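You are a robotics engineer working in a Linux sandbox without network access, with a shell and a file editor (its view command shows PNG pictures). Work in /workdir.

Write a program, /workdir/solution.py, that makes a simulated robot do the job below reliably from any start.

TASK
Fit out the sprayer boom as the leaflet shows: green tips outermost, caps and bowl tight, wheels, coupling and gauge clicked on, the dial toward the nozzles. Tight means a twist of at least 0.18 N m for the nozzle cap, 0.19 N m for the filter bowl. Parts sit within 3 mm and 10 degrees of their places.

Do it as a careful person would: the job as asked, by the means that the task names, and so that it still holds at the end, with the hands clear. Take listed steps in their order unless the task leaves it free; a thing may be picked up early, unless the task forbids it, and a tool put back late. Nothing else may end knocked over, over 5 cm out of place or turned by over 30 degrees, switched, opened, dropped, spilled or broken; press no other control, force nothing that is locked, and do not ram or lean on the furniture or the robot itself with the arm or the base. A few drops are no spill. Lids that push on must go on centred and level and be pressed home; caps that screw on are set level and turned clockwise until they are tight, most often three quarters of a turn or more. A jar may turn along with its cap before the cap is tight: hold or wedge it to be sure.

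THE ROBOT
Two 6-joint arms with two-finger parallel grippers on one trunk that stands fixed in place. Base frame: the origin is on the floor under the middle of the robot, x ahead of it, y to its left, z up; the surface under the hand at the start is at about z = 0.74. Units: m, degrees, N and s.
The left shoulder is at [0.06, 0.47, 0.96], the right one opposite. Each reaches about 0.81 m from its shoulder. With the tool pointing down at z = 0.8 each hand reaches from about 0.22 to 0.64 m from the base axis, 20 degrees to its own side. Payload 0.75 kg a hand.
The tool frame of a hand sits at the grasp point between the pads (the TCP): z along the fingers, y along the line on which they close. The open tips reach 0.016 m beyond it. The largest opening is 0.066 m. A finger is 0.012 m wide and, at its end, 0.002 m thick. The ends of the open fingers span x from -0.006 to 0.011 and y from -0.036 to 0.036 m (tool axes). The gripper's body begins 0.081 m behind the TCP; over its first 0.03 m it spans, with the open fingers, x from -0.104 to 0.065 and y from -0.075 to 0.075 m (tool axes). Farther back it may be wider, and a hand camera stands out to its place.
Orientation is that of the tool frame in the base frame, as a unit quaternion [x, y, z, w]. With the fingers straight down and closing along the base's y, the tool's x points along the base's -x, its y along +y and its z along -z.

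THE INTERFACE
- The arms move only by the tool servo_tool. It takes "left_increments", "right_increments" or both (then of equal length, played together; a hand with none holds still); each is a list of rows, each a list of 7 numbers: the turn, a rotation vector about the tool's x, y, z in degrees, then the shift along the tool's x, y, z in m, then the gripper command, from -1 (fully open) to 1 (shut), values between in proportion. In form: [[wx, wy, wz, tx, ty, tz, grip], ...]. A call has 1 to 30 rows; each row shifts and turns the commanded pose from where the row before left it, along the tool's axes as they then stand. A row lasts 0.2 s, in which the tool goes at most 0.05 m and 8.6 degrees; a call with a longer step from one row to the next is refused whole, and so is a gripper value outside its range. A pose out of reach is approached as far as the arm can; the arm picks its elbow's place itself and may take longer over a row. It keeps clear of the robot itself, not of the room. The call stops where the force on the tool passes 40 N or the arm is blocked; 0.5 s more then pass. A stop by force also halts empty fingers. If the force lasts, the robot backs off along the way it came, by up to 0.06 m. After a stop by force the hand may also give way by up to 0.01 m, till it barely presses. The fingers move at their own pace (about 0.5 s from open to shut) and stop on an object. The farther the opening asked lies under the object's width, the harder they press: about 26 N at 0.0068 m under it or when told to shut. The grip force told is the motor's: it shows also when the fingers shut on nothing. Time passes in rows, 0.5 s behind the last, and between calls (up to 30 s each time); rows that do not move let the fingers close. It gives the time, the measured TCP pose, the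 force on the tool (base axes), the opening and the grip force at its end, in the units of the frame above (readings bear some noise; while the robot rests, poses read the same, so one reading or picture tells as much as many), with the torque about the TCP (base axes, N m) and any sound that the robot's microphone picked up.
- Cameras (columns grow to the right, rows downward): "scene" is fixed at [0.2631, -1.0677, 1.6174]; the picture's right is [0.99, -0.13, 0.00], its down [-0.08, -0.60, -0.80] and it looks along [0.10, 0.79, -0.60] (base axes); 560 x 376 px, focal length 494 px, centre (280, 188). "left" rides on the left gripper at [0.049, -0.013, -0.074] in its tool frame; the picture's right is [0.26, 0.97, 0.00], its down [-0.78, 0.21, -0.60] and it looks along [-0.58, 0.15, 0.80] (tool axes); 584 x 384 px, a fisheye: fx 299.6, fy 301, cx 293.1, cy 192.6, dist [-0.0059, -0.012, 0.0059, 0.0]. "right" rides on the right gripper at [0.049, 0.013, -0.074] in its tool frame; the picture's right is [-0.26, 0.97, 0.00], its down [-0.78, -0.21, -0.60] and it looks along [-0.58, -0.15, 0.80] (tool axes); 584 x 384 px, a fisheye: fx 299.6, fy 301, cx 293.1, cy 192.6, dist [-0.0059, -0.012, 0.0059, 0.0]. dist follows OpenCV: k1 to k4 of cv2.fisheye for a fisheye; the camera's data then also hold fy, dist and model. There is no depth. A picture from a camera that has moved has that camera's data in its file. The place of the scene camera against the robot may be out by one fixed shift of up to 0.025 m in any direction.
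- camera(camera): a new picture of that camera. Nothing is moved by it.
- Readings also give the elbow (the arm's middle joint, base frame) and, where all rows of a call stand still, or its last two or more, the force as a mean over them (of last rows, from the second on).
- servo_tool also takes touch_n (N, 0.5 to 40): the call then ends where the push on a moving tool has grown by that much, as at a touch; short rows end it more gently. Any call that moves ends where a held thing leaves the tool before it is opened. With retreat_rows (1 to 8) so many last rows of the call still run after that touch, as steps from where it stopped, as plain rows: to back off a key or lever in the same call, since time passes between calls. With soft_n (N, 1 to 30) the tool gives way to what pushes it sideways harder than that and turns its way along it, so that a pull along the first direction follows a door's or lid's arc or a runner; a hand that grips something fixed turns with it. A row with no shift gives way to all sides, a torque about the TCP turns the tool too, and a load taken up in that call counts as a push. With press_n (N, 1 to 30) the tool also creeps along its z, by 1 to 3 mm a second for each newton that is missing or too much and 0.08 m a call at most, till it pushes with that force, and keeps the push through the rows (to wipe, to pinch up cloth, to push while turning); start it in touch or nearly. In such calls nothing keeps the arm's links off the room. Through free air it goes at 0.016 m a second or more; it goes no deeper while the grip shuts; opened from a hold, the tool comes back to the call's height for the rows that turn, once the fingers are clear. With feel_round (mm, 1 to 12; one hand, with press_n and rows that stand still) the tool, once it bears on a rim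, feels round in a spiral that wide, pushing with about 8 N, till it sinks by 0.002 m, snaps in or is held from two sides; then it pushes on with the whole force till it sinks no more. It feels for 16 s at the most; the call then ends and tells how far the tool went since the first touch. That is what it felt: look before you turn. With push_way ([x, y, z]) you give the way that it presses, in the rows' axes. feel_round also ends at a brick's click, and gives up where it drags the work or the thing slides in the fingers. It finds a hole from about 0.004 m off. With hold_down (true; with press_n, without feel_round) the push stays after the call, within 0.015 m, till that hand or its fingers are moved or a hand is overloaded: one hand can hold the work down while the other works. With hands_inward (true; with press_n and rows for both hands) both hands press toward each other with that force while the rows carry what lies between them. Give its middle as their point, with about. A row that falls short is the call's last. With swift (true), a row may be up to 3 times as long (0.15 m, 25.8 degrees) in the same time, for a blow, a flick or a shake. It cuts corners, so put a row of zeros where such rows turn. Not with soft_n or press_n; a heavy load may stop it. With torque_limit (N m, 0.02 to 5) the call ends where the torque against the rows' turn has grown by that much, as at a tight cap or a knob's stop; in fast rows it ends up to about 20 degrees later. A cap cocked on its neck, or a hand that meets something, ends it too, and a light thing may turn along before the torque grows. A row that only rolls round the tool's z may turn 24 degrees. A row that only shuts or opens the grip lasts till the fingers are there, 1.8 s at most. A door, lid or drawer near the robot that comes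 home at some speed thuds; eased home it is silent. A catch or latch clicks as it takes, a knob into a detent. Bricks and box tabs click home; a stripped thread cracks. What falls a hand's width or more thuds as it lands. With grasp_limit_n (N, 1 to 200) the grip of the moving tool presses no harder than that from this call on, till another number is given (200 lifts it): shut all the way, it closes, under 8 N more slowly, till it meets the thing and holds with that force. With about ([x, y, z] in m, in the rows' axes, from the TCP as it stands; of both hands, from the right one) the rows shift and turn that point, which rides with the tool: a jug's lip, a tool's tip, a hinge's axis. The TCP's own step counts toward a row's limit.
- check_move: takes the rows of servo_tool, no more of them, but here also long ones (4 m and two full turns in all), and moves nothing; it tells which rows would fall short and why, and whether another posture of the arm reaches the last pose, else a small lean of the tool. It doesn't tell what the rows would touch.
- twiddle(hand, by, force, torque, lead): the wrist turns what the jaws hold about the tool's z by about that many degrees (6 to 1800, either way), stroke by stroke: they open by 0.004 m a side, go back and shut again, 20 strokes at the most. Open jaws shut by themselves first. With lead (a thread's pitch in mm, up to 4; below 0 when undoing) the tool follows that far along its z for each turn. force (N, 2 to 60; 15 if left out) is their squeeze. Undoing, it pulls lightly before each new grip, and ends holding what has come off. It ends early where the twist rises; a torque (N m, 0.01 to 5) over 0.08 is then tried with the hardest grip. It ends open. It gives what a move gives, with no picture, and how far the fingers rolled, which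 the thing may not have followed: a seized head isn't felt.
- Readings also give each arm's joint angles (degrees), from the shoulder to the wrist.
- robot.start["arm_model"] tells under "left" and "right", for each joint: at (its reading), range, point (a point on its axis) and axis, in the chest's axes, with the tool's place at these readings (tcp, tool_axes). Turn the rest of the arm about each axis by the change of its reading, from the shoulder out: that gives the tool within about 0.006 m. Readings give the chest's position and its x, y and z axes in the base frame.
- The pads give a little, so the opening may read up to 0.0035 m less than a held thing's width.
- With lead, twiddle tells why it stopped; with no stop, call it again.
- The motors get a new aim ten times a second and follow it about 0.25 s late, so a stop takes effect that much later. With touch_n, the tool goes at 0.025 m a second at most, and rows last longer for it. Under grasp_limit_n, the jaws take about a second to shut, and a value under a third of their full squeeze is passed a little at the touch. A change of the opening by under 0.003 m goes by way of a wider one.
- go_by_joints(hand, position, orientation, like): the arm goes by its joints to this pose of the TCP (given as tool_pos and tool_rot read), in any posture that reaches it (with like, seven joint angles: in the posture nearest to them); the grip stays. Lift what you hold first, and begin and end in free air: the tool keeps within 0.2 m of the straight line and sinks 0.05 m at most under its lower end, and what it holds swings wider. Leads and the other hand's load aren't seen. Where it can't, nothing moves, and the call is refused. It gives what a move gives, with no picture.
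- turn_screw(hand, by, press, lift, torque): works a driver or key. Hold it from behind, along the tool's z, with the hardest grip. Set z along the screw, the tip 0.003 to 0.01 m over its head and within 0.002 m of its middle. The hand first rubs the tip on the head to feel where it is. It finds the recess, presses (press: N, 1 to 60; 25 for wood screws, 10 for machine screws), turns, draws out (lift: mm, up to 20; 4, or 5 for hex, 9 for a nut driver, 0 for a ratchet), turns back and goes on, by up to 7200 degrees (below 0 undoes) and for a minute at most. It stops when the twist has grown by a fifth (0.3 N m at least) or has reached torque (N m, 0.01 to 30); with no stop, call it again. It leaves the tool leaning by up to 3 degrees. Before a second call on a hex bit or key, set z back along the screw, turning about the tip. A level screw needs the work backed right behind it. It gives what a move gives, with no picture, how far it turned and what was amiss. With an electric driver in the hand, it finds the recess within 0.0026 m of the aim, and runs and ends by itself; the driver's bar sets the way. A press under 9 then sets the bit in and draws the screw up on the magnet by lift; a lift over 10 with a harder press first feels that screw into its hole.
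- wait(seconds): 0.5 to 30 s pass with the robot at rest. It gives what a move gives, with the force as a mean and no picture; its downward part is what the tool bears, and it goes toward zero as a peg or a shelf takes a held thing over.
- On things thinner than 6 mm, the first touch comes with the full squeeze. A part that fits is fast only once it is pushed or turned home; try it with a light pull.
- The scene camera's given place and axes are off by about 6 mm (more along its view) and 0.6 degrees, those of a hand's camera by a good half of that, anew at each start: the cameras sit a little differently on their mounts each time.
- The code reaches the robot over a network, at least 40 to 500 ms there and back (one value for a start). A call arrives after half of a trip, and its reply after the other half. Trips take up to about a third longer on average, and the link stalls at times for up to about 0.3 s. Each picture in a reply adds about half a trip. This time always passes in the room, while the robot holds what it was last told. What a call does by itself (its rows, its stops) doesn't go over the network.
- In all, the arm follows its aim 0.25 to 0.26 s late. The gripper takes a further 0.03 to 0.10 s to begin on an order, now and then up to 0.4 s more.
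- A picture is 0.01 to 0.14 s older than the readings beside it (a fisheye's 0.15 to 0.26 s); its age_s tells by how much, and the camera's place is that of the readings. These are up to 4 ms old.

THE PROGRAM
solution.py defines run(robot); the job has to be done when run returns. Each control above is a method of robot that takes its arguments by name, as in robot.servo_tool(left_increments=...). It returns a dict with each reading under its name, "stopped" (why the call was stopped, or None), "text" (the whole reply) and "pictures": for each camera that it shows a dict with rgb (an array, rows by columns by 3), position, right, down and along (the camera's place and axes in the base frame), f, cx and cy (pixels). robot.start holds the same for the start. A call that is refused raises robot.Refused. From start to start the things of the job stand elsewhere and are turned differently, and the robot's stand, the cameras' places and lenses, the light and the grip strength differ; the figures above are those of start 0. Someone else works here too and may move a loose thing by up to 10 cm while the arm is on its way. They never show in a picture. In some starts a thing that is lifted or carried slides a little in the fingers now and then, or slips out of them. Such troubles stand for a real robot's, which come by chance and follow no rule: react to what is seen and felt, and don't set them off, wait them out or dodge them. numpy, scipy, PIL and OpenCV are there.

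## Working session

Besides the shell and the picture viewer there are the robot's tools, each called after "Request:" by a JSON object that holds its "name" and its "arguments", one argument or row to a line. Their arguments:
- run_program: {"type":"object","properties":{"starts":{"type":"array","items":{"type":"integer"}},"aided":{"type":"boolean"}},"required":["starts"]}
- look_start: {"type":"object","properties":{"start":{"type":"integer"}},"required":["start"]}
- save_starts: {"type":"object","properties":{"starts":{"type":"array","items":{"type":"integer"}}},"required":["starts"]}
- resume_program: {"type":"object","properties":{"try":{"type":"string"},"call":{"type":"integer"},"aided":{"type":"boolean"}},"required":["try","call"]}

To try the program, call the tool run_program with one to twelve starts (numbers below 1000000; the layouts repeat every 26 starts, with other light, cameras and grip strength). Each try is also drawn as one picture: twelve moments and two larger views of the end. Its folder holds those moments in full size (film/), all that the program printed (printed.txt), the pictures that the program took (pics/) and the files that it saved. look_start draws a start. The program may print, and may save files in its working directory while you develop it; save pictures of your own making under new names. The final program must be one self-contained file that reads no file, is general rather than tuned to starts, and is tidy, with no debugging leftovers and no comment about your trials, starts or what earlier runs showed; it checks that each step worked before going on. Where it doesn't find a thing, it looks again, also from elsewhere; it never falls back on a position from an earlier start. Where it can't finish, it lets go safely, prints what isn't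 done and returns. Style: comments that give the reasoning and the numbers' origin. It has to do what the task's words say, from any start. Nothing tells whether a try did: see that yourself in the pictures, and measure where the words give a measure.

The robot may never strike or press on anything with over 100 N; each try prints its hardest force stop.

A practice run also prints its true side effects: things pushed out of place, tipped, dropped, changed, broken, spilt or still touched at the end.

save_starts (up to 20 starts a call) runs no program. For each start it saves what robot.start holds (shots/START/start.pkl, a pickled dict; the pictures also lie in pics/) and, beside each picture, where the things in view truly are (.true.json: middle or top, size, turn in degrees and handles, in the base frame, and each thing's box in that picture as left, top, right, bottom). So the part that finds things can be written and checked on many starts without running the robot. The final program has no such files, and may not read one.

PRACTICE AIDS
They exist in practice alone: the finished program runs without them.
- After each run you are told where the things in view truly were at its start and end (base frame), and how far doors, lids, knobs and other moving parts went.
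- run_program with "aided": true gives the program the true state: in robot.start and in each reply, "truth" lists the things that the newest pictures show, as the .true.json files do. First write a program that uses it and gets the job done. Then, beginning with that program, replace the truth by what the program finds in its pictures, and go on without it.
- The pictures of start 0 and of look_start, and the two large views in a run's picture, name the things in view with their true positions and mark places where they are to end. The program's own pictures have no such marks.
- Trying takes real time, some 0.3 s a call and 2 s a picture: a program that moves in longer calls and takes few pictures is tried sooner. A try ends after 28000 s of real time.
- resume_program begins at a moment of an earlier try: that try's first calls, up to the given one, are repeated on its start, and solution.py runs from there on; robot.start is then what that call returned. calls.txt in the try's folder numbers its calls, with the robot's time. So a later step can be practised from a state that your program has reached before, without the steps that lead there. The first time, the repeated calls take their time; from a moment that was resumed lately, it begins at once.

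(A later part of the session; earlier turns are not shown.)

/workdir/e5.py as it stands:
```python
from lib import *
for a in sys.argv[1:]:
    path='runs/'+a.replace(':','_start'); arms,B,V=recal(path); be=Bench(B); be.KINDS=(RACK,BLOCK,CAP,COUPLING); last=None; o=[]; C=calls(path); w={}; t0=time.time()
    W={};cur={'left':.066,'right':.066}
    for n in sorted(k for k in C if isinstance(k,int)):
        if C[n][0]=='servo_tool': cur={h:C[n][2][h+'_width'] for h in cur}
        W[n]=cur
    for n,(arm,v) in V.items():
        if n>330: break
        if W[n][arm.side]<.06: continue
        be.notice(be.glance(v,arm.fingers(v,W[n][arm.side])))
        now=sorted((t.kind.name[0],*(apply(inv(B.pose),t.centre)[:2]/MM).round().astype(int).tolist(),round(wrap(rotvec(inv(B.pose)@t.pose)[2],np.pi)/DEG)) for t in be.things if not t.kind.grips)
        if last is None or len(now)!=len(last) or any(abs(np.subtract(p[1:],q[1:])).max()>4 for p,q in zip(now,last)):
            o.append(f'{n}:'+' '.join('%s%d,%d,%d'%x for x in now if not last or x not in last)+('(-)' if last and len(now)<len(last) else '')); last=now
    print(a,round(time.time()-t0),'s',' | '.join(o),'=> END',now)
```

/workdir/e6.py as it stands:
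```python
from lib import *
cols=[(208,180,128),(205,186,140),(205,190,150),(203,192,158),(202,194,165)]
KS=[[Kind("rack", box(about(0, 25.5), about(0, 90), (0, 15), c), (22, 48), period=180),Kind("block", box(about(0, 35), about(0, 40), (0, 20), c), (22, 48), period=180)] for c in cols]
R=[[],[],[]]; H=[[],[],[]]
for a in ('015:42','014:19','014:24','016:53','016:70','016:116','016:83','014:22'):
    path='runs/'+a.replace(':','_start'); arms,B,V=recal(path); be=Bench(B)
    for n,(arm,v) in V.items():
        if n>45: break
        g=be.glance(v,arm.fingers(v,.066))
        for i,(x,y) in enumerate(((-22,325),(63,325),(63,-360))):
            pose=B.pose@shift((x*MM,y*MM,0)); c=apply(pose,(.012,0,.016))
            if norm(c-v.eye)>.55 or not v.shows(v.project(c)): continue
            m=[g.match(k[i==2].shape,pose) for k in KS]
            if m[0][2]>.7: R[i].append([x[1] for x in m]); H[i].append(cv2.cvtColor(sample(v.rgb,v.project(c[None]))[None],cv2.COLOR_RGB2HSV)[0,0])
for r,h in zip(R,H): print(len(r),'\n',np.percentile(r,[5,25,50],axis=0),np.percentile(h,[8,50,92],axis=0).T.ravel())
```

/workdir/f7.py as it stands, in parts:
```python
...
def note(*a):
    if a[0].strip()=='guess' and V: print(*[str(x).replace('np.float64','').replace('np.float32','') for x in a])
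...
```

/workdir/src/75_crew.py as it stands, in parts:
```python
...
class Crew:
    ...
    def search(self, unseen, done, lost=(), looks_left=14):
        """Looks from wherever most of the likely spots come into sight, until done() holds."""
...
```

```bash
cd /workdir && cat > g1.py <<'EOF'
import glob,re,collections,numpy as np
stat=collections.defaultdict(list)
for f in sorted(glob.glob('runs/0*/note.txt')):
    run=int(f.split('/')[1][:3])
    if run<12: continue
    L=open(f).read().split('\n'); seat=None; seq=[]
    for l in L:
        m=re.search(r'\] SEAT (.*?) at',l)
        if m: seat=m.group(1); seq=[]
        m=re.search(r'(bear \d+|stir) foot \[([^\]]*)\]',l)
        if m and seat:
            v=np.array(m.group(2).split(),float)
            if m.group(1)=='bear 6': seq=[]
            if m.group(1)!='stir' or (seq and seq[-1][0]=='bear 24'): seq.append((m.group(1),v))
        m=re.search(r'REVIEW (.*?) at .* home (\w+) fast (\w+) (\w+)',l)
        if m and seq:
            lat=max(np.hypot(*v[:2]) for _,v in seq)
            stat[m.group(1)].append((seq[-1][0],m.group(2),m.group(4),round(lat,1),round(seq[-1][1][2],1),f.split('/')[1],l[:7]))
            seq=[]
for k,v in stat.items():
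    print(k,len(v),sorted(collections.Counter((a,b[0],c[0]) for a,b,c,*_ in v).items()))
    print('  lat pct',np.percentile([x[3] for x in v if x[1]=='True'],[50,90,99,100]))
    for x in v:
        if x[1]!='True' or x[2]!='True' or x[0] in('stir','bear 30') and 'coupl' not in k: print('   ',x)
EOF
python3 g1.py
```

```text
valve wheel 137 [(('bear 12', 'T', 'T'), 27), (('bear 15', 'T', 'T'), 21), (('bear 18', 'T', 'T'), 5), (('bear 6', 'T', 'T'), 48), (('bear 9', 'T', 'T'), 35), (('stir', 'T', 'T'), 1)]
  lat pct [0.9   1.8   2.728 4.1  ]
    ('bear 6', 'True', 'TRUE', np.float64(1.2), np.float64(1.2), '012_start10', '[952]  ')
    ('bear 9', 'True', 'TRUE', np.float64(0.9), np.float64(1.1), '012_start10', '[979]  ')
    ('bear 6', 'True', 'TRUE', np.float64(1.0), np.float64(1.2), '012_start11', '[680]  ')
    ('bear 12', 'True', 'TRUE', np.float64(1.4), np.float64(0.4), '012_start11', '[707]  ')
    ('bear 6', 'True', 'TRUE', np.float64(1.1), np.float64(1.1), '012_start6', '[1040] ')
    ('stir', 'True', 'TRUE', np.float64(4.1), np.float64(-2.0), '012_start6', '[1077] ')
    ('bear 15', 'True', 'TRUE', np.float64(1.7), np.float64(0.7), '012_start7', '[848]  ')
    ('bear 9', 'True', 'TRUE', np.float64(2.2), np.float64(1.6), '012_start7', '[878]  ')
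    ('bear 9', 'True', 'TRUE', np.float64(2.6), np.float64(0.9), '012_start9', '[1006] ')
    ('bear 6', 'True', 'TRUE', np.float64(0.3), np.float64(1.3), '012_start9', '[1031] ')
    ('bear 6', 'True', 'TRUE', np.float64(0.9), np.float64(1.7), '013_start13', '[757]  ')
    ('bear 6', 'True', 'TRUE', np.float64(0.5), np.float64(0.9), '013_start13', '[785]  ')
    ('bear 9', 'True', 'TRUE', np.float64(1.2), np.float64(0.8), '013_start14', '[802]  ')
    ('bear 6', 'True', 'TRUE', np.float64(0.7), np.float64(1.2), '013_start15', '[882]  ')
    ('bear 12', 'True', 'TRUE', np.float64(1.1), np.float64(0.6), '013_start16', '[776]  ')
    ('bear 6', 'True', 'TRUE', np.float64(0.9), np.float64(1.3), '013_start27', '[908]  ')
    ('bear 18', 'True', 'TRUE', np.float64(0.5), np.float64(0.2), '013_start27', '[941]  ')
    ('bear 9', 'True', 'TRUE', np.float64(1.1), np.float64(1.5), '013_start28', '[913]  ')
    ('bear 9', 'True', 'TRUE', np.float64(0.8), np.float64(-0.2), '013_start28', '[944]  ')
    ('bear 9', 'True', 'TRUE', np.float64(1.0), np.float64(0.9), '013_start30', '[798]  ')
    ('bear 15', 'True', 'TRUE', np.float64(0.8), np.float64(0.6), '013_start30', '[827]  ')
    ('bear 12', 'True', 'TRUE', np.float64(0.6), np.float64(-0.4), '013_start31', '[896]  ')
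    ('bear 6', 'True', 'TRUE', np.float64(1.0), np.float64(1.4), '013_start31', '[920]  ')
    ('bear 18', 'True', 'TRUE', np.float64(1.2), np.float64(1.1), '013_start38', '[843]  ')
    ('bear 12', 'True', 'TRUE', np.float64(1.5), np.float64(1.0), '013_start43', '[669]  ')
    ('bear 18', 'True', 'TRUE', np.float64(1.1), np.float64(0.8), '013_start43', '[700]  ')
    ('bear 12', 'True', 'TRUE', np.float64(0.4), np.float64(1.2), '013_start44', '[899]  ')
    ('bear 6', 'True', 'TRUE', np.float64(1.0), np.float64(1.2), '013_start6', '[778]  ')
    ('bear 15', 'True', 'TRUE', np.float64(1.3), np.float64(0.6), '013_start6', '[807]  ')
    ('bear 9', 'True', 'TRUE', np.float64(0.9), np.float64(0.5), '014_start19', '[672]  ')
    ('bear 15', 'True', 'TRUE', np.float64(0.8), np.float64(1.0), '014_start19', '[700]  ')
    ('bear 6', 'True', 'TRUE', np.float64(2.0), np.float64(-0.1), '014_start20', '[763]  ')
    ('bear 6', 'True', 'TRUE', np.float64(1.4), np.float64(0.8), '014_start21', '[741]  ')
    ('bear 6', 'True', 'TRUE', np.float64(0.8), np.float64(1.4), '014_start21', '[768]  ')
    ('bear 6', 'True', 'TRUE', np.float64(2.4), np.float64(0.8), '014_start22', '[685]  ')
    ('bear 6', 'True', 'TRUE', np.float64(1.0), np.float64(1.4), '014_start22', '[713]  ')
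    ('bear 15', 'True', 'TRUE', np.float64(1.1), np.float64(1.2), '014_start23', '[780]  ')
    ('bear 12', 'True', 'TRUE', np.float64(1.2), np.float64(0.7), '014_start23', '[806]  ')
    ('bear 9', 'True', 'TRUE', np.float64(1.0), np.float64(1.6), '014_start24', '[775]  ')
    ('bear 6', 'True', 'TRUE', np.float64(0.0), np.float64(1.1), '014_start24', '[802]  ')
    ('bear 6', 'True', 'TRUE', np.float64(2.8), np.float64(1.4), '014_start26', '[748]  ')
    ('bear 12', 'True', 'TRUE', np.float64(0.7), np.float64(1.4), '014_start26', '[775]  ')
    ('bear 15', 'True', 'TRUE', np.float64(0.9), np.float64(-0.3), '014_start29', '[777]  ')
    ('bear 6', 'True', 'TRUE', np.float64(2.0), np.float64(0.0), '014_start34', '[754]  ')
    ('bear 12', 'True', 'TRUE', np.float64(1.0), np.float64(1.0), '014_start34', '[782]  ')
    ('bear 12', 'True', 'TRUE', np.float64(1.9), np.float64(0.3), '014_start35', '[791]  ')
    ('bear 12', 'True', 'TRUE', np.float64(0.9), np.float64(1.4), '014_start35', '[818]  ')
    ('bear 9', 'True', 'TRUE', np.float64(1.0), np.float64(1.2), '015_start37', '[879]  ')
    ('bear 6', 'True', 'TRUE', np.float64(0.4), np.float64(0.7), '015_start37', '[904]  ')
    ('bear 6', 'True', 'TRUE', np.float64(1.6), np.float64(1.4), '015_start39', '[723]  ')
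    ('bear 9', 'True', 'TRUE', np.float64(0.6), np.float64(1.2), '015_start39', '[749]  ')
    ('bear 12', 'True', 'TRUE', np.float64(0.9), np.float64(1.4), '015_start41', '[858]  ')
    ('bear 9', 'True', 'TRUE', np.float64(0.4), np.float64(1.2), '015_start41', '[885]  ')
    ('bear 6', 'True', 'TRUE', np.float64(0.3), np.float64(1.2), '015_start42', '[813]  ')
    ('bear 6', 'True', 'TRUE', np.float64(0.6), np.float64(0.2), '015_start42', '[841]  ')
    ('bear 6', 'True', 'TRUE', np.float64(0.5), np.float64(1.3), '015_start53', '[920]  ')
    ('bear 9', 'True', 'TRUE', np.float64(0.7), np.float64(1.5), '015_start53', '[947]  ')
    ('bear 6', 'True', 'TRUE', np.float64(0.8), np.float64(1.2), '015_start56', '[947]  ')
    ('bear 12', 'True', 'TRUE', np.float64(0.9), np.float64(1.0), '015_start56', '[973]  ')
    ('bear 12', 'True', 'TRUE', np.float64(1.8), np.float64(0.6), '015_start57', '[813]  ')
    ('bear 12', 'True', 'TRUE', np.float64(1.0), np.float64(2.0), '015_start57', '[840]  ')
    ('bear 6', 'True', 'TRUE', np.float64(0.4), np.float64(0.9), '015_start64', '[865]  ')
    ('bear 9', 'True', 'TRUE', np.float64(0.7), np.float64(0.6), '015_start64', '[892]  ')
    ('bear 9', 'True', 'TRUE', np.float64(2.0), np.float64(1.5), '015_start65', '[765]  ')
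    ('bear 9', 'True', 'TRUE', np.float64(0.4), np.float64(1.8), '015_start65', '[790]  ')
    ('bear 15', 'True', 'TRUE', np.float64(1.8), np.float64(1.1), '015_start69', '[660]  ')
    ('bear 12', 'True', 'TRUE', np.float64(0.9), np.float64(0.5), '015_start69', '[689]  ')
    ('bear 9', 'True', 'TRUE', np.float64(1.1), np.float64(1.4), '015_start70', '[896]  ')
    ('bear 12', 'True', 'TRUE', np.float64(0.8), np.float64(0.7), '015_start70', '[923]  ')
    ('bear 6', 'True', 'TRUE', np.float64(0.5), np.float64(1.3), '015_start90', '[874]  ')
    ('bear 9', 'True', 'TRUE', np.float64(0.3), np.float64(1.2), '015_start90', '[899]  ')
    ('bear 9', 'True', 'TRUE', np.float64(1.2), np.float64(1.9), '016_start105', '[843]  ')
    ('bear 9', 'True', 'TRUE', np.float64(1.3), np.float64(1.3), '016_start105', '[869]  ')
    ('bear 6', 'True', 'TRUE', np.float64(0.9), np.float64(-0.2), '016_start109', '[831]  ')
    ('bear 6', 'True', 'TRUE', np.float64(0.4), np.float64(1.3), '016_start109', '[855]  ')
    ('bear 15', 'True', 'TRUE', np.float64(1.4), np.float64(0.7), '016_start116', '[823]  ')
    ('bear 15', 'True', 'TRUE', np.float64(1.1), np.float64(0.3), '016_start116', '[849]  ')
    ('bear 15', 'True', 'TRUE', np.float64(1.4), np.float64(1.6), '016_start122', '[869]  ')
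    ('bear 15', 'True', 'TRUE', np.float64(1.0), np.float64(0.3), '016_start122', '[895]  ')
    ('bear 12', 'True', 'TRUE', np.float64(1.1), np.float64(2.1), '016_start53', '[858]  ')
    ('bear 15', 'True', 'TRUE', np.float64(0.8), np.float64(1.0), '016_start53', '[885]  ')
    ('bear 6', 'True', 'TRUE', np.float64(0.5), np.float64(0.9), '016_start56', '[881]  ')
    ('bear 15', 'True', 'TRUE', np.float64(1.1), np.float64(-0.6), '016_start57', '[827]  ')
    ('bear 15', 'True', 'TRUE', np.float64(1.1), np.float64(0.8), '016_start57', '[857]  ')
    ('bear 6', 'True', 'TRUE', np.float64(0.7), np.float64(1.0), '016_start64', '[890]  ')
    ('bear 6', 'True', 'TRUE', np.float64(1.0), np.float64(1.2), '016_start64', '[915]  ')
    ('bear 15', 'True', 'TRUE', np.float64(1.1), np.float64(0.9), '016_start70', '[849]  ')
    ('bear 12', 'True', 'TRUE', np.float64(0.6), np.float64(1.2), '016_start70', '[876]  ')
    ('bear 6', 'True', 'TRUE', np.float64(0.9), np.float64(1.4), '016_start79', '[915]  ')
    ('bear 9', 'True', 'TRUE', np.float64(1.0), np.float64(1.0), '016_start79', '[942]  ')
    ('bear 15', 'True', 'TRUE', np.float64(1.1), np.float64(0.9), '016_start83', '[884]  ')
    ('bear 9', 'True', 'TRUE', np.float64(0.3), np.float64(0.6), '016_start96', '[818]  ')
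    ('bear 12', 'True', 'TRUE', np.float64(0.8), np.float64(0.7), '016_start96', '[843]  ')
    ('bear 6', 'True', 'TRUE', np.float64(0.2), np.float64(-1.2), '019_start19', '[901]  ')
    ('bear 6', 'True', 'TRUE', np.float64(0.5), np.float64(0.8), '019_start24', '[899]  ')
    ('bear 6', 'True', 'TRUE', np.float64(0.3), np.float64(-1.3), '019_start25', '[840]  ')
    ('bear 9', 'True', 'TRUE', np.float64(1.9), np.float64(1.4), '019_start8', '[908]  ')
    ('bear 6', 'True', 'TRUE', np.float64(0.4), np.float64(-1.4), '019_start8', '[947]  ')
gauge 79 [(('bear 12', 'T', 'T'), 20), (('bear 15', 'F', 'T'), 1), (('bear 15', 'T', 'T'), 6), (('bear 18', 'T', 'T'), 3), (('bear 30', 'T', 'T'), 6), (('bear 6', 'F', 'T'), 1), (('bear 6', 'T', 'T'), 22), (('bear 9', 'F', 'T'), 1), (('bear 9', 'T', 'T'), 18), (('stir', 'F', 'F'), 1)]
  lat pct [0.9   2.02  8.426 8.5  ]
    ('bear 9', 'True', 'TRUE', np.float64(1.4), np.float64(0.1), '012_start10', '[1009] ')
    ('bear 9', 'True', 'TRUE', np.float64(1.0), np.float64(-0.4), '012_start11', '[736]  ')
    ('bear 18', 'True', 'TRUE', np.float64(0.6), np.float64(0.4), '012_start6', '[1109] ')
    ('bear 12', 'True', 'TRUE', np.float64(1.1), np.float64(-0.4), '012_start7', '[908]  ')
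    ('bear 6', 'True', 'TRUE', np.float64(0.9), np.float64(0.8), '013_start13', '[834]  ')
    ('bear 6', 'False', 'TRUE', np.float64(0.5), np.float64(-0.0), '013_start14', '[852]  ')
    ('bear 9', 'True', 'TRUE', np.float64(0.6), np.float64(0.1), '013_start14', '[880]  ')
    ('bear 12', 'True', 'TRUE', np.float64(0.3), np.float64(-0.8), '013_start15', '[932]  ')
    ('bear 9', 'True', 'TRUE', np.float64(0.6), np.float64(0.3), '013_start16', '[803]  ')
    ('bear 12', 'True', 'TRUE', np.float64(0.8), np.float64(0.4), '013_start27', '[969]  ')
    ('bear 6', 'True', 'TRUE', np.float64(0.6), np.float64(0.6), '013_start28', '[971]  ')
    ('bear 6', 'True', 'TRUE', np.float64(0.8), np.float64(-1.8), '013_start28', '[984]  ')
    ('bear 6', 'True', 'TRUE', np.float64(0.5), np.float64(0.3), '013_start38', '[912]  ')
    ('bear 6', 'True', 'TRUE', np.float64(0.3), np.float64(-0.4), '013_start43', '[752]  ')
    ('bear 12', 'True', 'TRUE', np.float64(1.4), np.float64(-0.8), '013_start44', '[927]  ')
    ('bear 6', 'True', 'TRUE', np.float64(0.6), np.float64(0.4), '013_start6', '[834]  ')
    ('bear 6', 'True', 'TRUE', np.float64(0.5), np.float64(-1.9), '014_start19', '[763]  ')
    ('bear 6', 'True', 'TRUE', np.float64(1.0), np.float64(0.3), '014_start20', '[813]  ')
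    ('bear 6', 'True', 'TRUE', np.float64(0.1), np.float64(0.3), '014_start20', '[828]  ')
    ('bear 6', 'True', 'TRUE', np.float64(0.5), np.float64(-0.3), '014_start21', '[795]  ')
    ('bear 15', 'True', 'TRUE', np.float64(1.8), np.float64(2.1), '014_start22', '[774]  ')
    ('bear 9', 'True', 'TRUE', np.float64(2.1), np.float64(-0.7), '014_start23', '[833]  ')
    ('bear 6', 'True', 'TRUE', np.float64(0.7), np.float64(0.4), '014_start24', '[849]  ')
    ('bear 9', 'True', 'TRUE', np.float64(0.5), np.float64(-0.1), '014_start26', '[801]  ')
    ('bear 12', 'True', 'TRUE', np.float64(1.6), np.float64(-1.5), '014_start29', '[804]  ')
    ('bear 6', 'True', 'TRUE', np.float64(0.6), np.float64(0.5), '014_start34', '[807]  ')
    ('bear 6', 'True', 'TRUE', np.float64(1.6), np.float64(0.3), '014_start35', '[844]  ')
    ('bear 6', 'True', 'TRUE', np.float64(1.2), np.float64(-1.1), '015_start37', '[929]  ')
    ('bear 9', 'True', 'TRUE', np.float64(0.8), np.float64(0.6), '015_start39', '[797]  ')
    ('bear 15', 'True', 'TRUE', np.float64(1.2), np.float64(-0.5), '015_start41', '[917]  ')
    ('bear 15', 'True', 'TRUE', np.float64(1.0), np.float64(0.2), '015_start42', '[870]  ')
    ('bear 12', 'True', 'TRUE', np.float64(0.6), np.float64(0.3), '015_start53', '[977]  ')
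    ('bear 6', 'True', 'TRUE', np.float64(0.9), np.float64(0.6), '015_start56', '[998]  ')
    ('bear 9', 'False', 'TRUE', np.float64(1.1), np.float64(0.7), '015_start57', '[874]  ')
    ('bear 15', 'False', 'TRUE', np.float64(0.7), np.float64(-0.1), '015_start57', '[912]  ')
    ('bear 12', 'True', 'TRUE', np.float64(1.7), np.float64(0.4), '015_start57', '[940]  ')
    ('bear 15', 'True', 'TRUE', np.float64(1.0), np.float64(-0.0), '015_start64', '[944]  ')
    ('bear 9', 'True', 'TRUE', np.float64(1.2), np.float64(1.0), '015_start65', '[836]  ')
    ('bear 6', 'True', 'TRUE', np.float64(0.6), np.float64(0.0), '015_start69', '[734]  ')
    ('bear 9', 'True', 'TRUE', np.float64(1.6), np.float64(-0.2), '015_start70', '[950]  ')
    ('bear 12', 'True', 'TRUE', np.float64(1.1), np.float64(0.8), '015_start90', '[949]  ')
    ('bear 18', 'True', 'TRUE', np.float64(0.9), np.float64(0.2), '016_start105', '[899]  ')
    ('bear 12', 'True', 'TRUE', np.float64(1.2), np.float64(0.6), '016_start109', '[891]  ')
    ('bear 12', 'True', 'TRUE', np.float64(0.9), np.float64(0.2), '016_start116', '[896]  ')
    ('bear 12', 'True', 'TRUE', np.float64(1.6), np.float64(0.4), '016_start122', '[926]  ')
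    ('bear 9', 'True', 'TRUE', np.float64(1.1), np.float64(0.7), '016_start53', '[914]  ')
    ('bear 12', 'True', 'TRUE', np.float64(1.9), np.float64(-0.8), '016_start56', '[915]  ')
    ('bear 12', 'True', 'TRUE', np.float64(1.2), np.float64(0.4), '016_start57', '[893]  ')
    ('bear 6', 'True', 'TRUE', np.float64(0.2), np.float64(0.0), '016_start64', '[964]  ')
    ('bear 12', 'True', 'TRUE', np.float64(0.7), np.float64(0.1), '016_start70', '[906]  ')
    ('bear 12', 'True', 'TRUE', np.float64(0.9), np.float64(-0.8), '016_start70', '[924]  ')
    ('bear 9', 'True', 'TRUE', np.float64(0.8), np.float64(0.1), '016_start79', '[969]  ')
    ('bear 12', 'True', 'TRUE', np.float64(1.8), np.float64(-0.3), '016_start83', '[916]  ')
    ('bear 12', 'True', 'TRUE', np.float64(1.3), np.float64(-0.3), '016_start96', '[871]  ')
    ('bear 30', 'True', 'TRUE', np.float64(8.5), np.float64(-24.9), '019_start24', '[974]  ')
    ('bear 30', 'True', 'TRUE', np.float64(8.2), np.float64(-24.9), '019_start24', '[997]  ')
    ('bear 30', 'True', 'TRUE', np.float64(8.4), np.float64(-32.3), '019_start24', '[1021] ')
    ('bear 30', 'True', 'TRUE', np.float64(7.9), np.float64(-32.4), '019_start24', '[1045] ')
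    ('bear 30', 'True', 'TRUE', np.float64(8.0), np.float64(-23.4), '019_start24', '[1072] ')
    ('bear 30', 'True', 'TRUE', np.float64(8.0), np.float64(-28.2), '019_start24', '[1096] ')
    ('bear 9', 'True', 'TRUE', np.float64(0.8), np.float64(-1.2), '019_start8', '[991]  ')
    ('stir', 'False', 'False', np.float64(25.0), np.float64(-35.2), '025_start172', '[1063] ')
coupling 76 [(('bear 15', 'T', 'T'), 21), (('bear 18', 'T', 'T'), 44), (('bear 21', 'T', 'T'), 10), (('bear 24', 'T', 'T'), 1)]
  lat pct [1.05 1.85 2.6  2.9 ]
    ('bear 18', 'True', 'TRUE', np.float64(0.8), np.float64(0.9), '012_start10', '[1039] ')
    ('bear 15', 'True', 'TRUE', np.float64(0.8), np.float64(-0.0), '012_start11', '[782]  ')
    ('bear 15', 'True', 'TRUE', np.float64(1.5), np.float64(1.2), '012_start6', '[1154] ')
    ('bear 18', 'True', 'TRUE', np.float64(0.6), np.float64(-1.0), '012_start7', '[938]  ')
    ('bear 18', 'True', 'TRUE', np.float64(1.5), np.float64(1.2), '012_start9', '[1076] ')
    ('bear 24', 'True', 'TRUE', np.float64(2.1), np.float64(1.4), '013_start13', '[899]  ')
    ('bear 18', 'True', 'TRUE', np.float64(1.8), np.float64(0.9), '013_start14', '[937]  ')
    ('bear 18', 'True', 'TRUE', np.float64(0.3), np.float64(-3.1), '013_start15', '[977]  ')
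    ('bear 15', 'True', 'TRUE', np.float64(0.8), np.float64(0.4), '013_start16', '[848]  ')
    ('bear 18', 'True', 'TRUE', np.float64(1.4), np.float64(1.1), '013_start27', '[1017] ')
    ('bear 15', 'True', 'TRUE', np.float64(1.5), np.float64(0.6), '013_start28', '[1031] ')
    ('bear 21', 'True', 'TRUE', np.float64(0.4), np.float64(-0.3), '013_start30', '[909]  ')
    ('bear 21', 'True', 'TRUE', np.float64(1.2), np.float64(0.3), '013_start31', '[986]  ')
    ('bear 18', 'True', 'TRUE', np.float64(0.6), np.float64(-0.3), '013_start38', '[957]  ')
    ('bear 18', 'True', 'TRUE', np.float64(1.3), np.float64(0.7), '013_start43', '[823]  ')
    ('bear 15', 'True', 'TRUE', np.float64(1.9), np.float64(0.5), '013_start44', '[970]  ')
    ('bear 18', 'True', 'TRUE', np.float64(1.7), np.float64(1.6), '013_start6', '[883]  ')
    ('bear 18', 'True', 'TRUE', np.float64(2.2), np.float64(2.2), '014_start19', '[795]  ')
    ('bear 18', 'True', 'TRUE', np.float64(2.0), np.float64(0.4), '014_start20', '[881]  ')
    ('bear 18', 'True', 'TRUE', np.float64(1.4), np.float64(0.6), '014_start21', '[843]  ')
    ('bear 18', 'True', 'TRUE', np.float64(0.4), np.float64(0.3), '014_start22', '[826]  ')
    ('bear 18', 'True', 'TRUE', np.float64(1.6), np.float64(1.0), '014_start23', '[865]  ')
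    ('bear 15', 'True', 'TRUE', np.float64(1.3), np.float64(0.6), '014_start24', '[902]  ')
    ('bear 21', 'True', 'TRUE', np.float64(1.1), np.float64(3.0), '014_start26', '[862]  ')
    ('bear 18', 'True', 'TRUE', np.float64(0.8), np.float64(0.2), '014_start29', '[833]  ')
    ('bear 18', 'True', 'TRUE', np.float64(1.7), np.float64(0.3), '014_start34', '[856]  ')
    ('bear 18', 'True', 'TRUE', np.float64(1.8), np.float64(-0.0), '014_start35', '[889]  ')
    ('bear 18', 'True', 'TRUE', np.float64(0.7), np.float64(-1.0), '015_start37', '[977]  ')
    ('bear 21', 'True', 'TRUE', np.float64(1.2), np.float64(1.0), '015_start39', '[848]  ')
    ('bear 18', 'True', 'TRUE', np.float64(0.8), np.float64(0.2), '015_start41', '[970]  ')
    ('bear 15', 'True', 'TRUE', np.float64(0.7), np.float64(0.3), '015_start42', '[916]  ')
    ('bear 21', 'True', 'TRUE', np.float64(0.3), np.float64(-0.5), '015_start53', '[1028] ')
    ('bear 18', 'True', 'TRUE', np.float64(1.0), np.float64(-2.8), '015_start56', '[1051] ')
    ('bear 15', 'True', 'TRUE', np.float64(1.8), np.float64(1.3), '015_start57', '[1000] ')
    ('bear 18', 'True', 'TRUE', np.float64(0.8), np.float64(0.6), '015_start64', '[992]  ')
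    ('bear 18', 'True', 'TRUE', np.float64(1.6), np.float64(0.6), '015_start65', '[888]  ')
    ('bear 18', 'True', 'TRUE', np.float64(0.9), np.float64(1.0), '015_start69', '[821]  ')
    ('bear 18', 'True', 'TRUE', np.float64(1.0), np.float64(-0.4), '015_start70', '[982]  ')
    ('bear 15', 'True', 'TRUE', np.float64(0.6), np.float64(0.2), '015_start90', '[998]  ')
    ('bear 18', 'True', 'TRUE', np.float64(0.9), np.float64(1.5), '016_start105', '[949]  ')
    ('bear 21', 'True', 'TRUE', np.float64(1.0), np.float64(0.6), '016_start109', '[925]  ')
    ('bear 15', 'True', 'TRUE', np.float64(1.2), np.float64(1.7), '016_start116', '[946]  ')
    ('bear 15', 'True', 'TRUE', np.float64(1.8), np.float64(0.8), '016_start122', '[973]  ')
    ('bear 18', 'True', 'TRUE', np.float64(0.6), np.float64(0.3), '016_start53', '[992]  ')
    ('bear 18', 'True', 'TRUE', np.float64(1.0), np.float64(-1.2), '016_start56', '[963]  ')
    ('bear 15', 'True', 'TRUE', np.float64(1.5), np.float64(1.0), '016_start57', '[923]  ')
    ('bear 18', 'True', 'TRUE', np.float64(0.6), np.float64(0.4), '016_start64', '[1015] ')
    ('bear 15', 'True', 'TRUE', np.float64(1.3), np.float64(0.3), '016_start70', '[954]  ')
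    ('bear 15', 'True', 'TRUE', np.float64(1.0), np.float64(1.1), '016_start79', '[1032] ')
    ('bear 18', 'True', 'TRUE', np.float64(0.5), np.float64(1.4), '016_start83', '[948]  ')
    ('bear 15', 'True', 'TRUE', np.float64(1.8), np.float64(0.5), '016_start96', '[901]  ')
    ('bear 18', 'True', 'TRUE', np.float64(0.7), np.float64(-1.0), '019_start19', '[1019] ')
    ('bear 15', 'True', 'TRUE', np.float64(1.9), np.float64(-0.6), '019_start24', '[1159] ')
    ('bear 21', 'True', 'TRUE', np.float64(0.6), np.float64(-1.2), '019_start25', '[944]  ')
    ('bear 15', 'True', 'TRUE', np.float64(1.4), np.float64(-0.2), '019_start8', '[1059] ')
```

```bash
cd /workdir && cat build.sh; ls exp; cat exp/e6.py; cat edit.py
```

```text
#!/bin/bash
# build.sh exp/eN.py -> dev build; build.sh final -> clean build
cd /workdir
if [ "$1" = final ]; then cat src/*.py | grep -v '#D$' > solution.py; else cat src/*.py exp/rec.py $1 > solution.py; fi
python3 -m py_compile solution.py && wc -l solution.py
base0.py
base1.py
e1.py
e2.py
e3.py
e4.py
e5.py
e6.py
e7.py
e8.py
rec.py
def sub(f,a,b):
    s=open(f).read(); assert s.count(a)==1,(f,a,s.count(a)); open(f,'w').write(s.replace(a,b))
def span(f,a,b,new):
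    "replace from a up to (not including) b; b None = end"
    s=open(f).read(); assert s.count(a)==1,(f,a,s.count(a)); i=s.index(a); j=s.index(b,i+1) if b else len(s); open(f,'w').write(s[:i]+new+s[j:])
import glob
G,M,P,V,A,B,BE=[glob.glob('/workdir/src/%d*'%n)[0] for n in(10,20,25,30,40,50,60)]
PL,J='/workdir/src/70_plan.py','/workdir/src/80_job.py'

C='/workdir/src/75_crew.py'
```

```bash
cd /workdir && cat src/75_crew.py | grep -v '#D$'
```

```text
# ---------------------------------------------------------------- moving about and looking round

class Crew:
    """Both arms at the bench. One works at a time, while the other waits at its side."""

    CRUISE = TABLE_Z + 90 * MM      # above the tallest loose thing, wherever it may have been put
    LOOKOUT = TABLE_Z + 215 * MM    # from here the camera takes in about as much bench as it can make out
    # For calibrating, poses over the bench that between them turn every joint: x, y toward
    # the arm's own side, height over the bench, heading toward that side, and lean.
    POSTURES = ((0.27, 0.1, 0.26, 0, 0), (0.36, 0.0, 0.2, -50, 20), (0.42, 0.2, 0.19, -70, 0),
                (0.5, 0.15, 0.18, -120, 0), (0.46, 0.1, 0.26, 0, 0), (0.42, 0.05, 0.17, -20, 20),
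                (0.33, 0.1, 0.19, 20, 0), (0.4, 0.12, 0.15, -45, 10), (0.3, 0.25, 0.26, -20, 0),
                (0.3, -0.05, 0.24, -20, 10), (0.45, 0.3, 0.24, -90, 0))

    def __init__(self, robot):
        self.arms = [Arm(robot, "left"), Arm(robot, "right")]
        self.boom = Boom(self.arms)
        self.bench = Bench(self.boom)
        self.away = list(self.arms)     # the arms that are not parked
        self.spots, self.outlooks = None, []    # where a thing might be, and from where to look for it

    def relief(self, but=None):
        return Relief(self.bench.fixtures() + self.bench.loose(but))

    def nearest_arm(self, thing):
        return min(self.arms, key=lambda arm: norm(arm.shoulder - thing.centre))

    def travel(self, arm, goal, load=np.zeros((0, 3)), rest=2):
        """Straight up, across by the joints and straight down. load: points of what the hand holds."""
        for other in [other for other in self.away if other is not arm]:
            self.park(other)
        self.away = [arm]
        self._fly(arm, goal, load, rest)

    def park(self, arm):
        self._fly(arm, frame(facing(0), (0.28, 1.2 * arm.shoulder[1], 1.0)), np.zeros((0, 3)), 0)
        self.away = [other for other in self.away if other is not arm]

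    def _fly(self, arm, goal, load, rest):
        far = norm(level((goal - arm.goal)[:3, 3])) > 0.05
        if far:
            arm.touch_up = np.eye(4)
        start = arm.goal
        first, last = arm.angles_for(start), arm.angles_for(goal)
        count = int(max(norm((goal - start)[:3, 3]) / 0.03, abs(last - first).max() / (6 * DEG))) + 1
        shares = (1 - np.cos(np.linspace(0, np.pi, count + 1))) / 2
        path = [arm.touch_up @ arm.hand_for(first + share * (last - first), arm.error) for share in shares]
        if self.boom.pose is not None:
            relief, points = self.relief(), np.r_[hand_skin(arm.opening), hand_skin(arm.width), load]
            needs = [hand[2, 3] + max(relief.rise(here) + 14 * MM, far * self.CRUISE - here[:, 2].min())
                     for hand in path for here in [apply(hand, points)]]
            if any(need > hand[2, 3] for need, hand in zip(needs, path)):
                path = [raised(hand, max(0, max(needs) - hand[2, 3])) for hand in path]
                path = straight(start, path[0], 20 * MM) + path + straight(path[-1], goal, 20 * MM)
        arm.follow(path, rest)

    def outlook(self, arm, place, heading, lean=0.0):
        """A hand pose at this place, leaning outward as far as its reach asks; None if it is too far."""
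        outward = unit(np.cross(place - arm.shoulder, UP))
        for extra in np.arange(0, 30, 4) * DEG:
            hand = frame(rot(outward * extra) @ facing(heading, lean), place)
            if arm.strain(hand) < 0.6:
                return hand
        return None

    def calibrate(self):
        """Each arm looks at the boom in varied postures, which shows the errors of its readings."""
        views = []
        for arm in self.arms:
            side, mine, used, found = np.sign(arm.shoulder[1]), [], 0, 0
            for x, y, z, heading, lean in self.POSTURES:
                hand = self.outlook(arm, np.array([x, side * y, TABLE_Z + z]), side * heading * DEG, lean * DEG)
                if hand is not None and found < 8:
                    with contextlib.suppress(Trouble):      # the view from where it stops is as good
                        self.travel(arm, hand)
                    mine.append(arm.look())
                    if used or len(mine) >= 3 and arm.find_mount(mine[-3:]):
                        found += sum(self.boom.sight(arm, view) for view in mine[used:])
                        used = len(mine)
            if found < 4:
                raise Trouble(f"the {arm.side} camera does not find the boom")
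            views += [(arm, view) for view in mine]
        views = [(view, arm.fingers(view)) for arm, view in views for view in [arm.placed(view)]]
        for view, fingers in views:
            if self.bench.leaflet_edges < 60 and view.shows(view.project(apply(self.boom.pose, 0.22 * EX))):
                self.bench.find_leaflet(view, fingers)
        return [self.bench.glance(view, fingers) for view, fingers in views]

    def chances(self, view, depth):
        """For each spot of the bench, the chance that a view reveals a thing there."""
        pixels, way = view.project(self.spots), self.spots - view.eye
        seen = view.shows(pixels, 15) & (sample(cv2.erode(np.minimum(depth, 9), np.ones((9, 9))), pixels) > norm(way))
        slant = np.arccos(-unit(way)[:, 2]) / DEG       # from above there is glare; from low down things hide others
        return (seen * np.interp(norm(way), (0.35, Bench.SIGHT), (0.6, 0))
                * np.interp(slant, (12, 25, 50, 65), (0.2, 1, 1, 0.4)))

    def plan_outlooks(self, sample_view):
        """Lists poses all over each arm's reach, with what each would reveal."""
        headings = np.arange(-135, 136, 45) * DEG
        for arm in self.arms:
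            for x, y, heading in grid((0.27, 0.37, 0.47, 0.56), np.arange(-0.6, 0.61, 0.12), headings):
                hand = self.outlook(arm, np.array([x, y, self.LOOKOUT]), heading)
                if hand is not None:
                    view = sample_view.moved(hand @ arm.mount)
                    depth = view.render([arm.fingers(view), *self.bench.fixtures()], 8)[0]
                    self.outlooks.append((arm, hand, self.chances(view, depth)))

    def search(self, unseen, done, lost=(), looks_left=14):
        """Looks from wherever most of the likely spots come into sight, until done() holds."""
        fresh = np.ones(len(self.outlooks))
        for _ in range(looks_left):
            if done():
                break
            effort = [0.6 + norm((hand - arm.goal)[:3, 3]) + 0.4 * (arm not in self.away)
                      for arm, hand, _ in self.outlooks]
            wanted = unseen + sum(8 * (norm(level(self.spots - thing.centre)) < 20 * MM)
                                  for thing in self.bench.things if not thing.sure)
            best = np.argmax(fresh * [chances @ wanted for _, _, chances in self.outlooks] / effort)
            (arm, hand, chances), fresh[best] = self.outlooks[best], 0
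            with contextlib.suppress(Trouble):
                self.open_up(arm)
                self.travel(arm, hand)
            self.bench.notice(self.glance(arm), lost)
            unseen *= 1 - chances
        return done()

    def view(self, arm, others=()):
        """A new view, its colours set by the bench and, near the boom, its place by the boom."""
        view = arm.look()
        self.bench.balance(view, arm.fingers(view))
        if self.boom.near(arm.hand[:3, 3], 90 * MM):
            view = self.boom.touch_up(arm, view, [*others, *self.bench.fixtures()[1:], *self.bench.loose()])
        return view

    def glance(self, arm, others=()):
        view = self.view(arm, others)
        return self.bench.glance(view, arm.fingers(view))

    def over(self, hand):
        """The pose straight over a hand's, at which its fingers are free to open and shut."""
        points = apply(hand, np.concatenate([hand_skin(share * FULL_OPENING) for share in (0, 0.5, 1)]))
        return raised(hand, self.relief().rise(points) + 15 * MM)

    def open_up(self, arm):
        """Has an empty hand open wide with its next move; first lifts it to where that sweeps nothing over."""
        if arm.opening < FULL_OPENING:
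            over = self.over(arm.goal)
            if over[2, 3] > arm.goal[2, 3] + 5 * MM:
                arm.go(over, 7 * MM)
            arm.opening = FULL_OPENING

    def stand_back(self, arm, point, near):
        """Takes the camera to where it sees a point aslant, and from another side than at a pose close by."""
        self.open_up(arm)
        solids, options = self.bench.fixtures() + self.bench.loose(), []
        height, last_eye = max(self.CRUISE + 12 * MM, point[2] + 45 * MM), apply(near, arm.mount[:3, 3])
        for heading in np.arange(0, 360, 20) * DEG:
            hand = self.outlook(arm, level(point - 0.09 * yaw_matrix(heading)[:, 0]) + UP * height, heading)
            if hand is not None:
                view = arm.view.moved(hand @ arm.mount)
                pixels = view.project(point + 8 * MM * np.r_[np.eye(3), -np.eye(3)])
                depths = view.expect(pixels, [arm.fingers(view, FULL_OPENING), *solids])[0]
                hidden = 1 - np.mean(view.shows(pixels, 20) & (depths > norm(point - view.eye) - 30 * MM))
                alike = max(0.0, 1 - angle_between(view.eye - point, last_eye - point) / (30 * DEG))
                way = abs(arm.angles_for(hand) - arm.angles_for(near)).max()
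                options.append((arm.strain(hand) + 5 * hidden + 3 * alike + way, hand))
        relief = Relief(solids)
        for _, hand in sorted(options, key=lambda option: option[0]):
            rise = relief.rise(apply(hand, hand_skin(FULL_OPENING))) + 15 * MM
            if rise < 40 * MM:
                return self.travel(arm, raised(hand, max(0, rise)))
        raise Trouble(f"the {arm.side} camera gets no view")

    def stock(self, kind):
        return [thing for thing in self.bench.things if thing.kind is kind and thing.sure]

    def survey(self):
        """Finds the boom, the parts and what else stands about."""
        glances = self.calibrate()
        xs, ys = np.arange(-0.21, 0.27, 0.015), np.arange(-0.57, 0.58, 0.015)
        self.spots = apply(self.boom.pose, grid(xs, ys, [22 * MM]))
        self.plan_outlooks(glances[0].view)
        unseen = np.ones(len(self.spots))
        for glance in glances:
            self.bench.notice(glance)
            unseen *= 1 - self.chances(glance.view, glance.depth)
        kinds = [seat.kind for seat in SEATS]
        self.search(unseen, lambda: all(len(self.stock(kind)) >= kinds.count(kind) for kind in kinds))
```

```bash
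cd /workdir && cat exp/rec.py | head -60; wc -l exp/*.py; head -30 exp/e5.py; grep -n "GAUGE" src/*.py | cut -c1-220
```

```text
import pickle, time, traceback
LOG=[]
np.set_printoptions(suppress=True,linewidth=220,precision=2)
OUT=open('note.txt','w')
def note(*a): print('[%d]'%sum(1 for x in LOG if x[0]!='x'),*[str(round(x,2) if isinstance(x,float) else x).replace('np.float64','').replace('np.float32','') for x in a],file=OUT,flush=True)
class Rec:
    def __init__(s,robot): s._r=robot; s.start=robot.start; s.Refused=robot.Refused
    def __getattr__(s,n):
        def f(**k):
            r=getattr(s._r,n)(**k); c=dict(r)
            c['pictures']={c_:dict(p,rgb=cv2.imencode('.jpg',np.asarray(p['rgb']),[1,97,cv2.IMWRITE_JPEG_SAMPLING_FACTOR,cv2.IMWRITE_JPEG_SAMPLING_FACTOR_444])[1]) for c_,p in r.get('pictures',{}).items()}
            LOG.append((n,k,c))
            ex=[l for l in r['text'].split('\n') if not l.startswith(('left_','right_','chest','time_s','taken','stops so far','left joints allow','right joints allow'))]
            if ex: note('   !',' | '.join(ex)[:330])
            return r
        return f
main=run
def run(robot):
    t=time.time()
    try: main(Rec(robot))
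    except Exception: note(traceback.format_exc()); print(traceback.format_exc()[-500:])
    finally:
        note('real',round(time.time()-t),'cpu',round(time.process_time())); pickle.dump((robot.start,LOG),open('log.pkl','wb'))
def keep(view,thing): LOG.append(('x',view.pose,[(thing.kind.name,thing.pose)],view.angles))
def true(p):
    T=[e for e in LOG if e[0]=='camera'][-1][2].get('truth')
    if not T: return ''
    t=min(T,key=lambda t:norm(t['centre']-p))
    return 'TRUE %s z%s tilt %d yaw %d'%(np.round((t['centre']-p)/MM,1),np.round((np.array(t['foot_top_z'])-TABLE_Z)/MM),t['tilt'],t['yaw']) if norm(t['centre']-p)<.03 else 'TRUE none'
   44 exp/base0.py
   68 exp/base1.py
   19 exp/e1.py
   29 exp/e2.py
   28 exp/e3.py
   47 exp/e4.py
   10 exp/e5.py
    0 exp/e6.py
   27 exp/e7.py
    8 exp/e8.py
   29 exp/rec.py
  309 total
def main(robot):
    job=Job(robot); job.survey(); note('surveyed',time.process_time(),job.boom.pose[:2,3],[(t.kind.name,(apply(inv(job.boom.pose),t.centre)[:2]/MM).round()) for t in job.bench.things if not t.kind.grips])
    Job.TRIES=4; plain=Job.screw
    def screw(self,seat,end):
        if seat not in (SEATS[8],SEATS[11],SEATS[13]): return plain(self,seat,end)
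        self.TORQUES=(0.12,0.12); ok=plain(self,seat,end); del self.TORQUES
        for t in (0.2,0.3,0.45)+((0.7,1.0) if seat is not SEATS[8] else ()): self.twist(seat,self.regrip(seat),t)
        self.regrip(seat); return True
    Job.screw=screw
    job.fit_out(); job.park(job.away[0]); print('not done:',[s.name for s in SEATS if s not in job.done],'tries',list(job.tries.values()))
src/25_parts.py:69:GAUGE = Kind(       # the dial faces its -x
src/60_bench.py:119:    KINDS = RACK, BLOCK, STRAINER, GREEN_TIP, RED_TIP, CAP, SCREEN, BOWL, WHEEL, GAUGE, COUPLING
src/70_plan.py:328:        self.kind, self.joint, self.any_spin = kind, joint, kind is not GAUGE
src/70_plan.py:359:         + [Seat(GAUGE, FEED_X, SOCKET_Y, CLICKED, 67.2, 51.5, 50),
```

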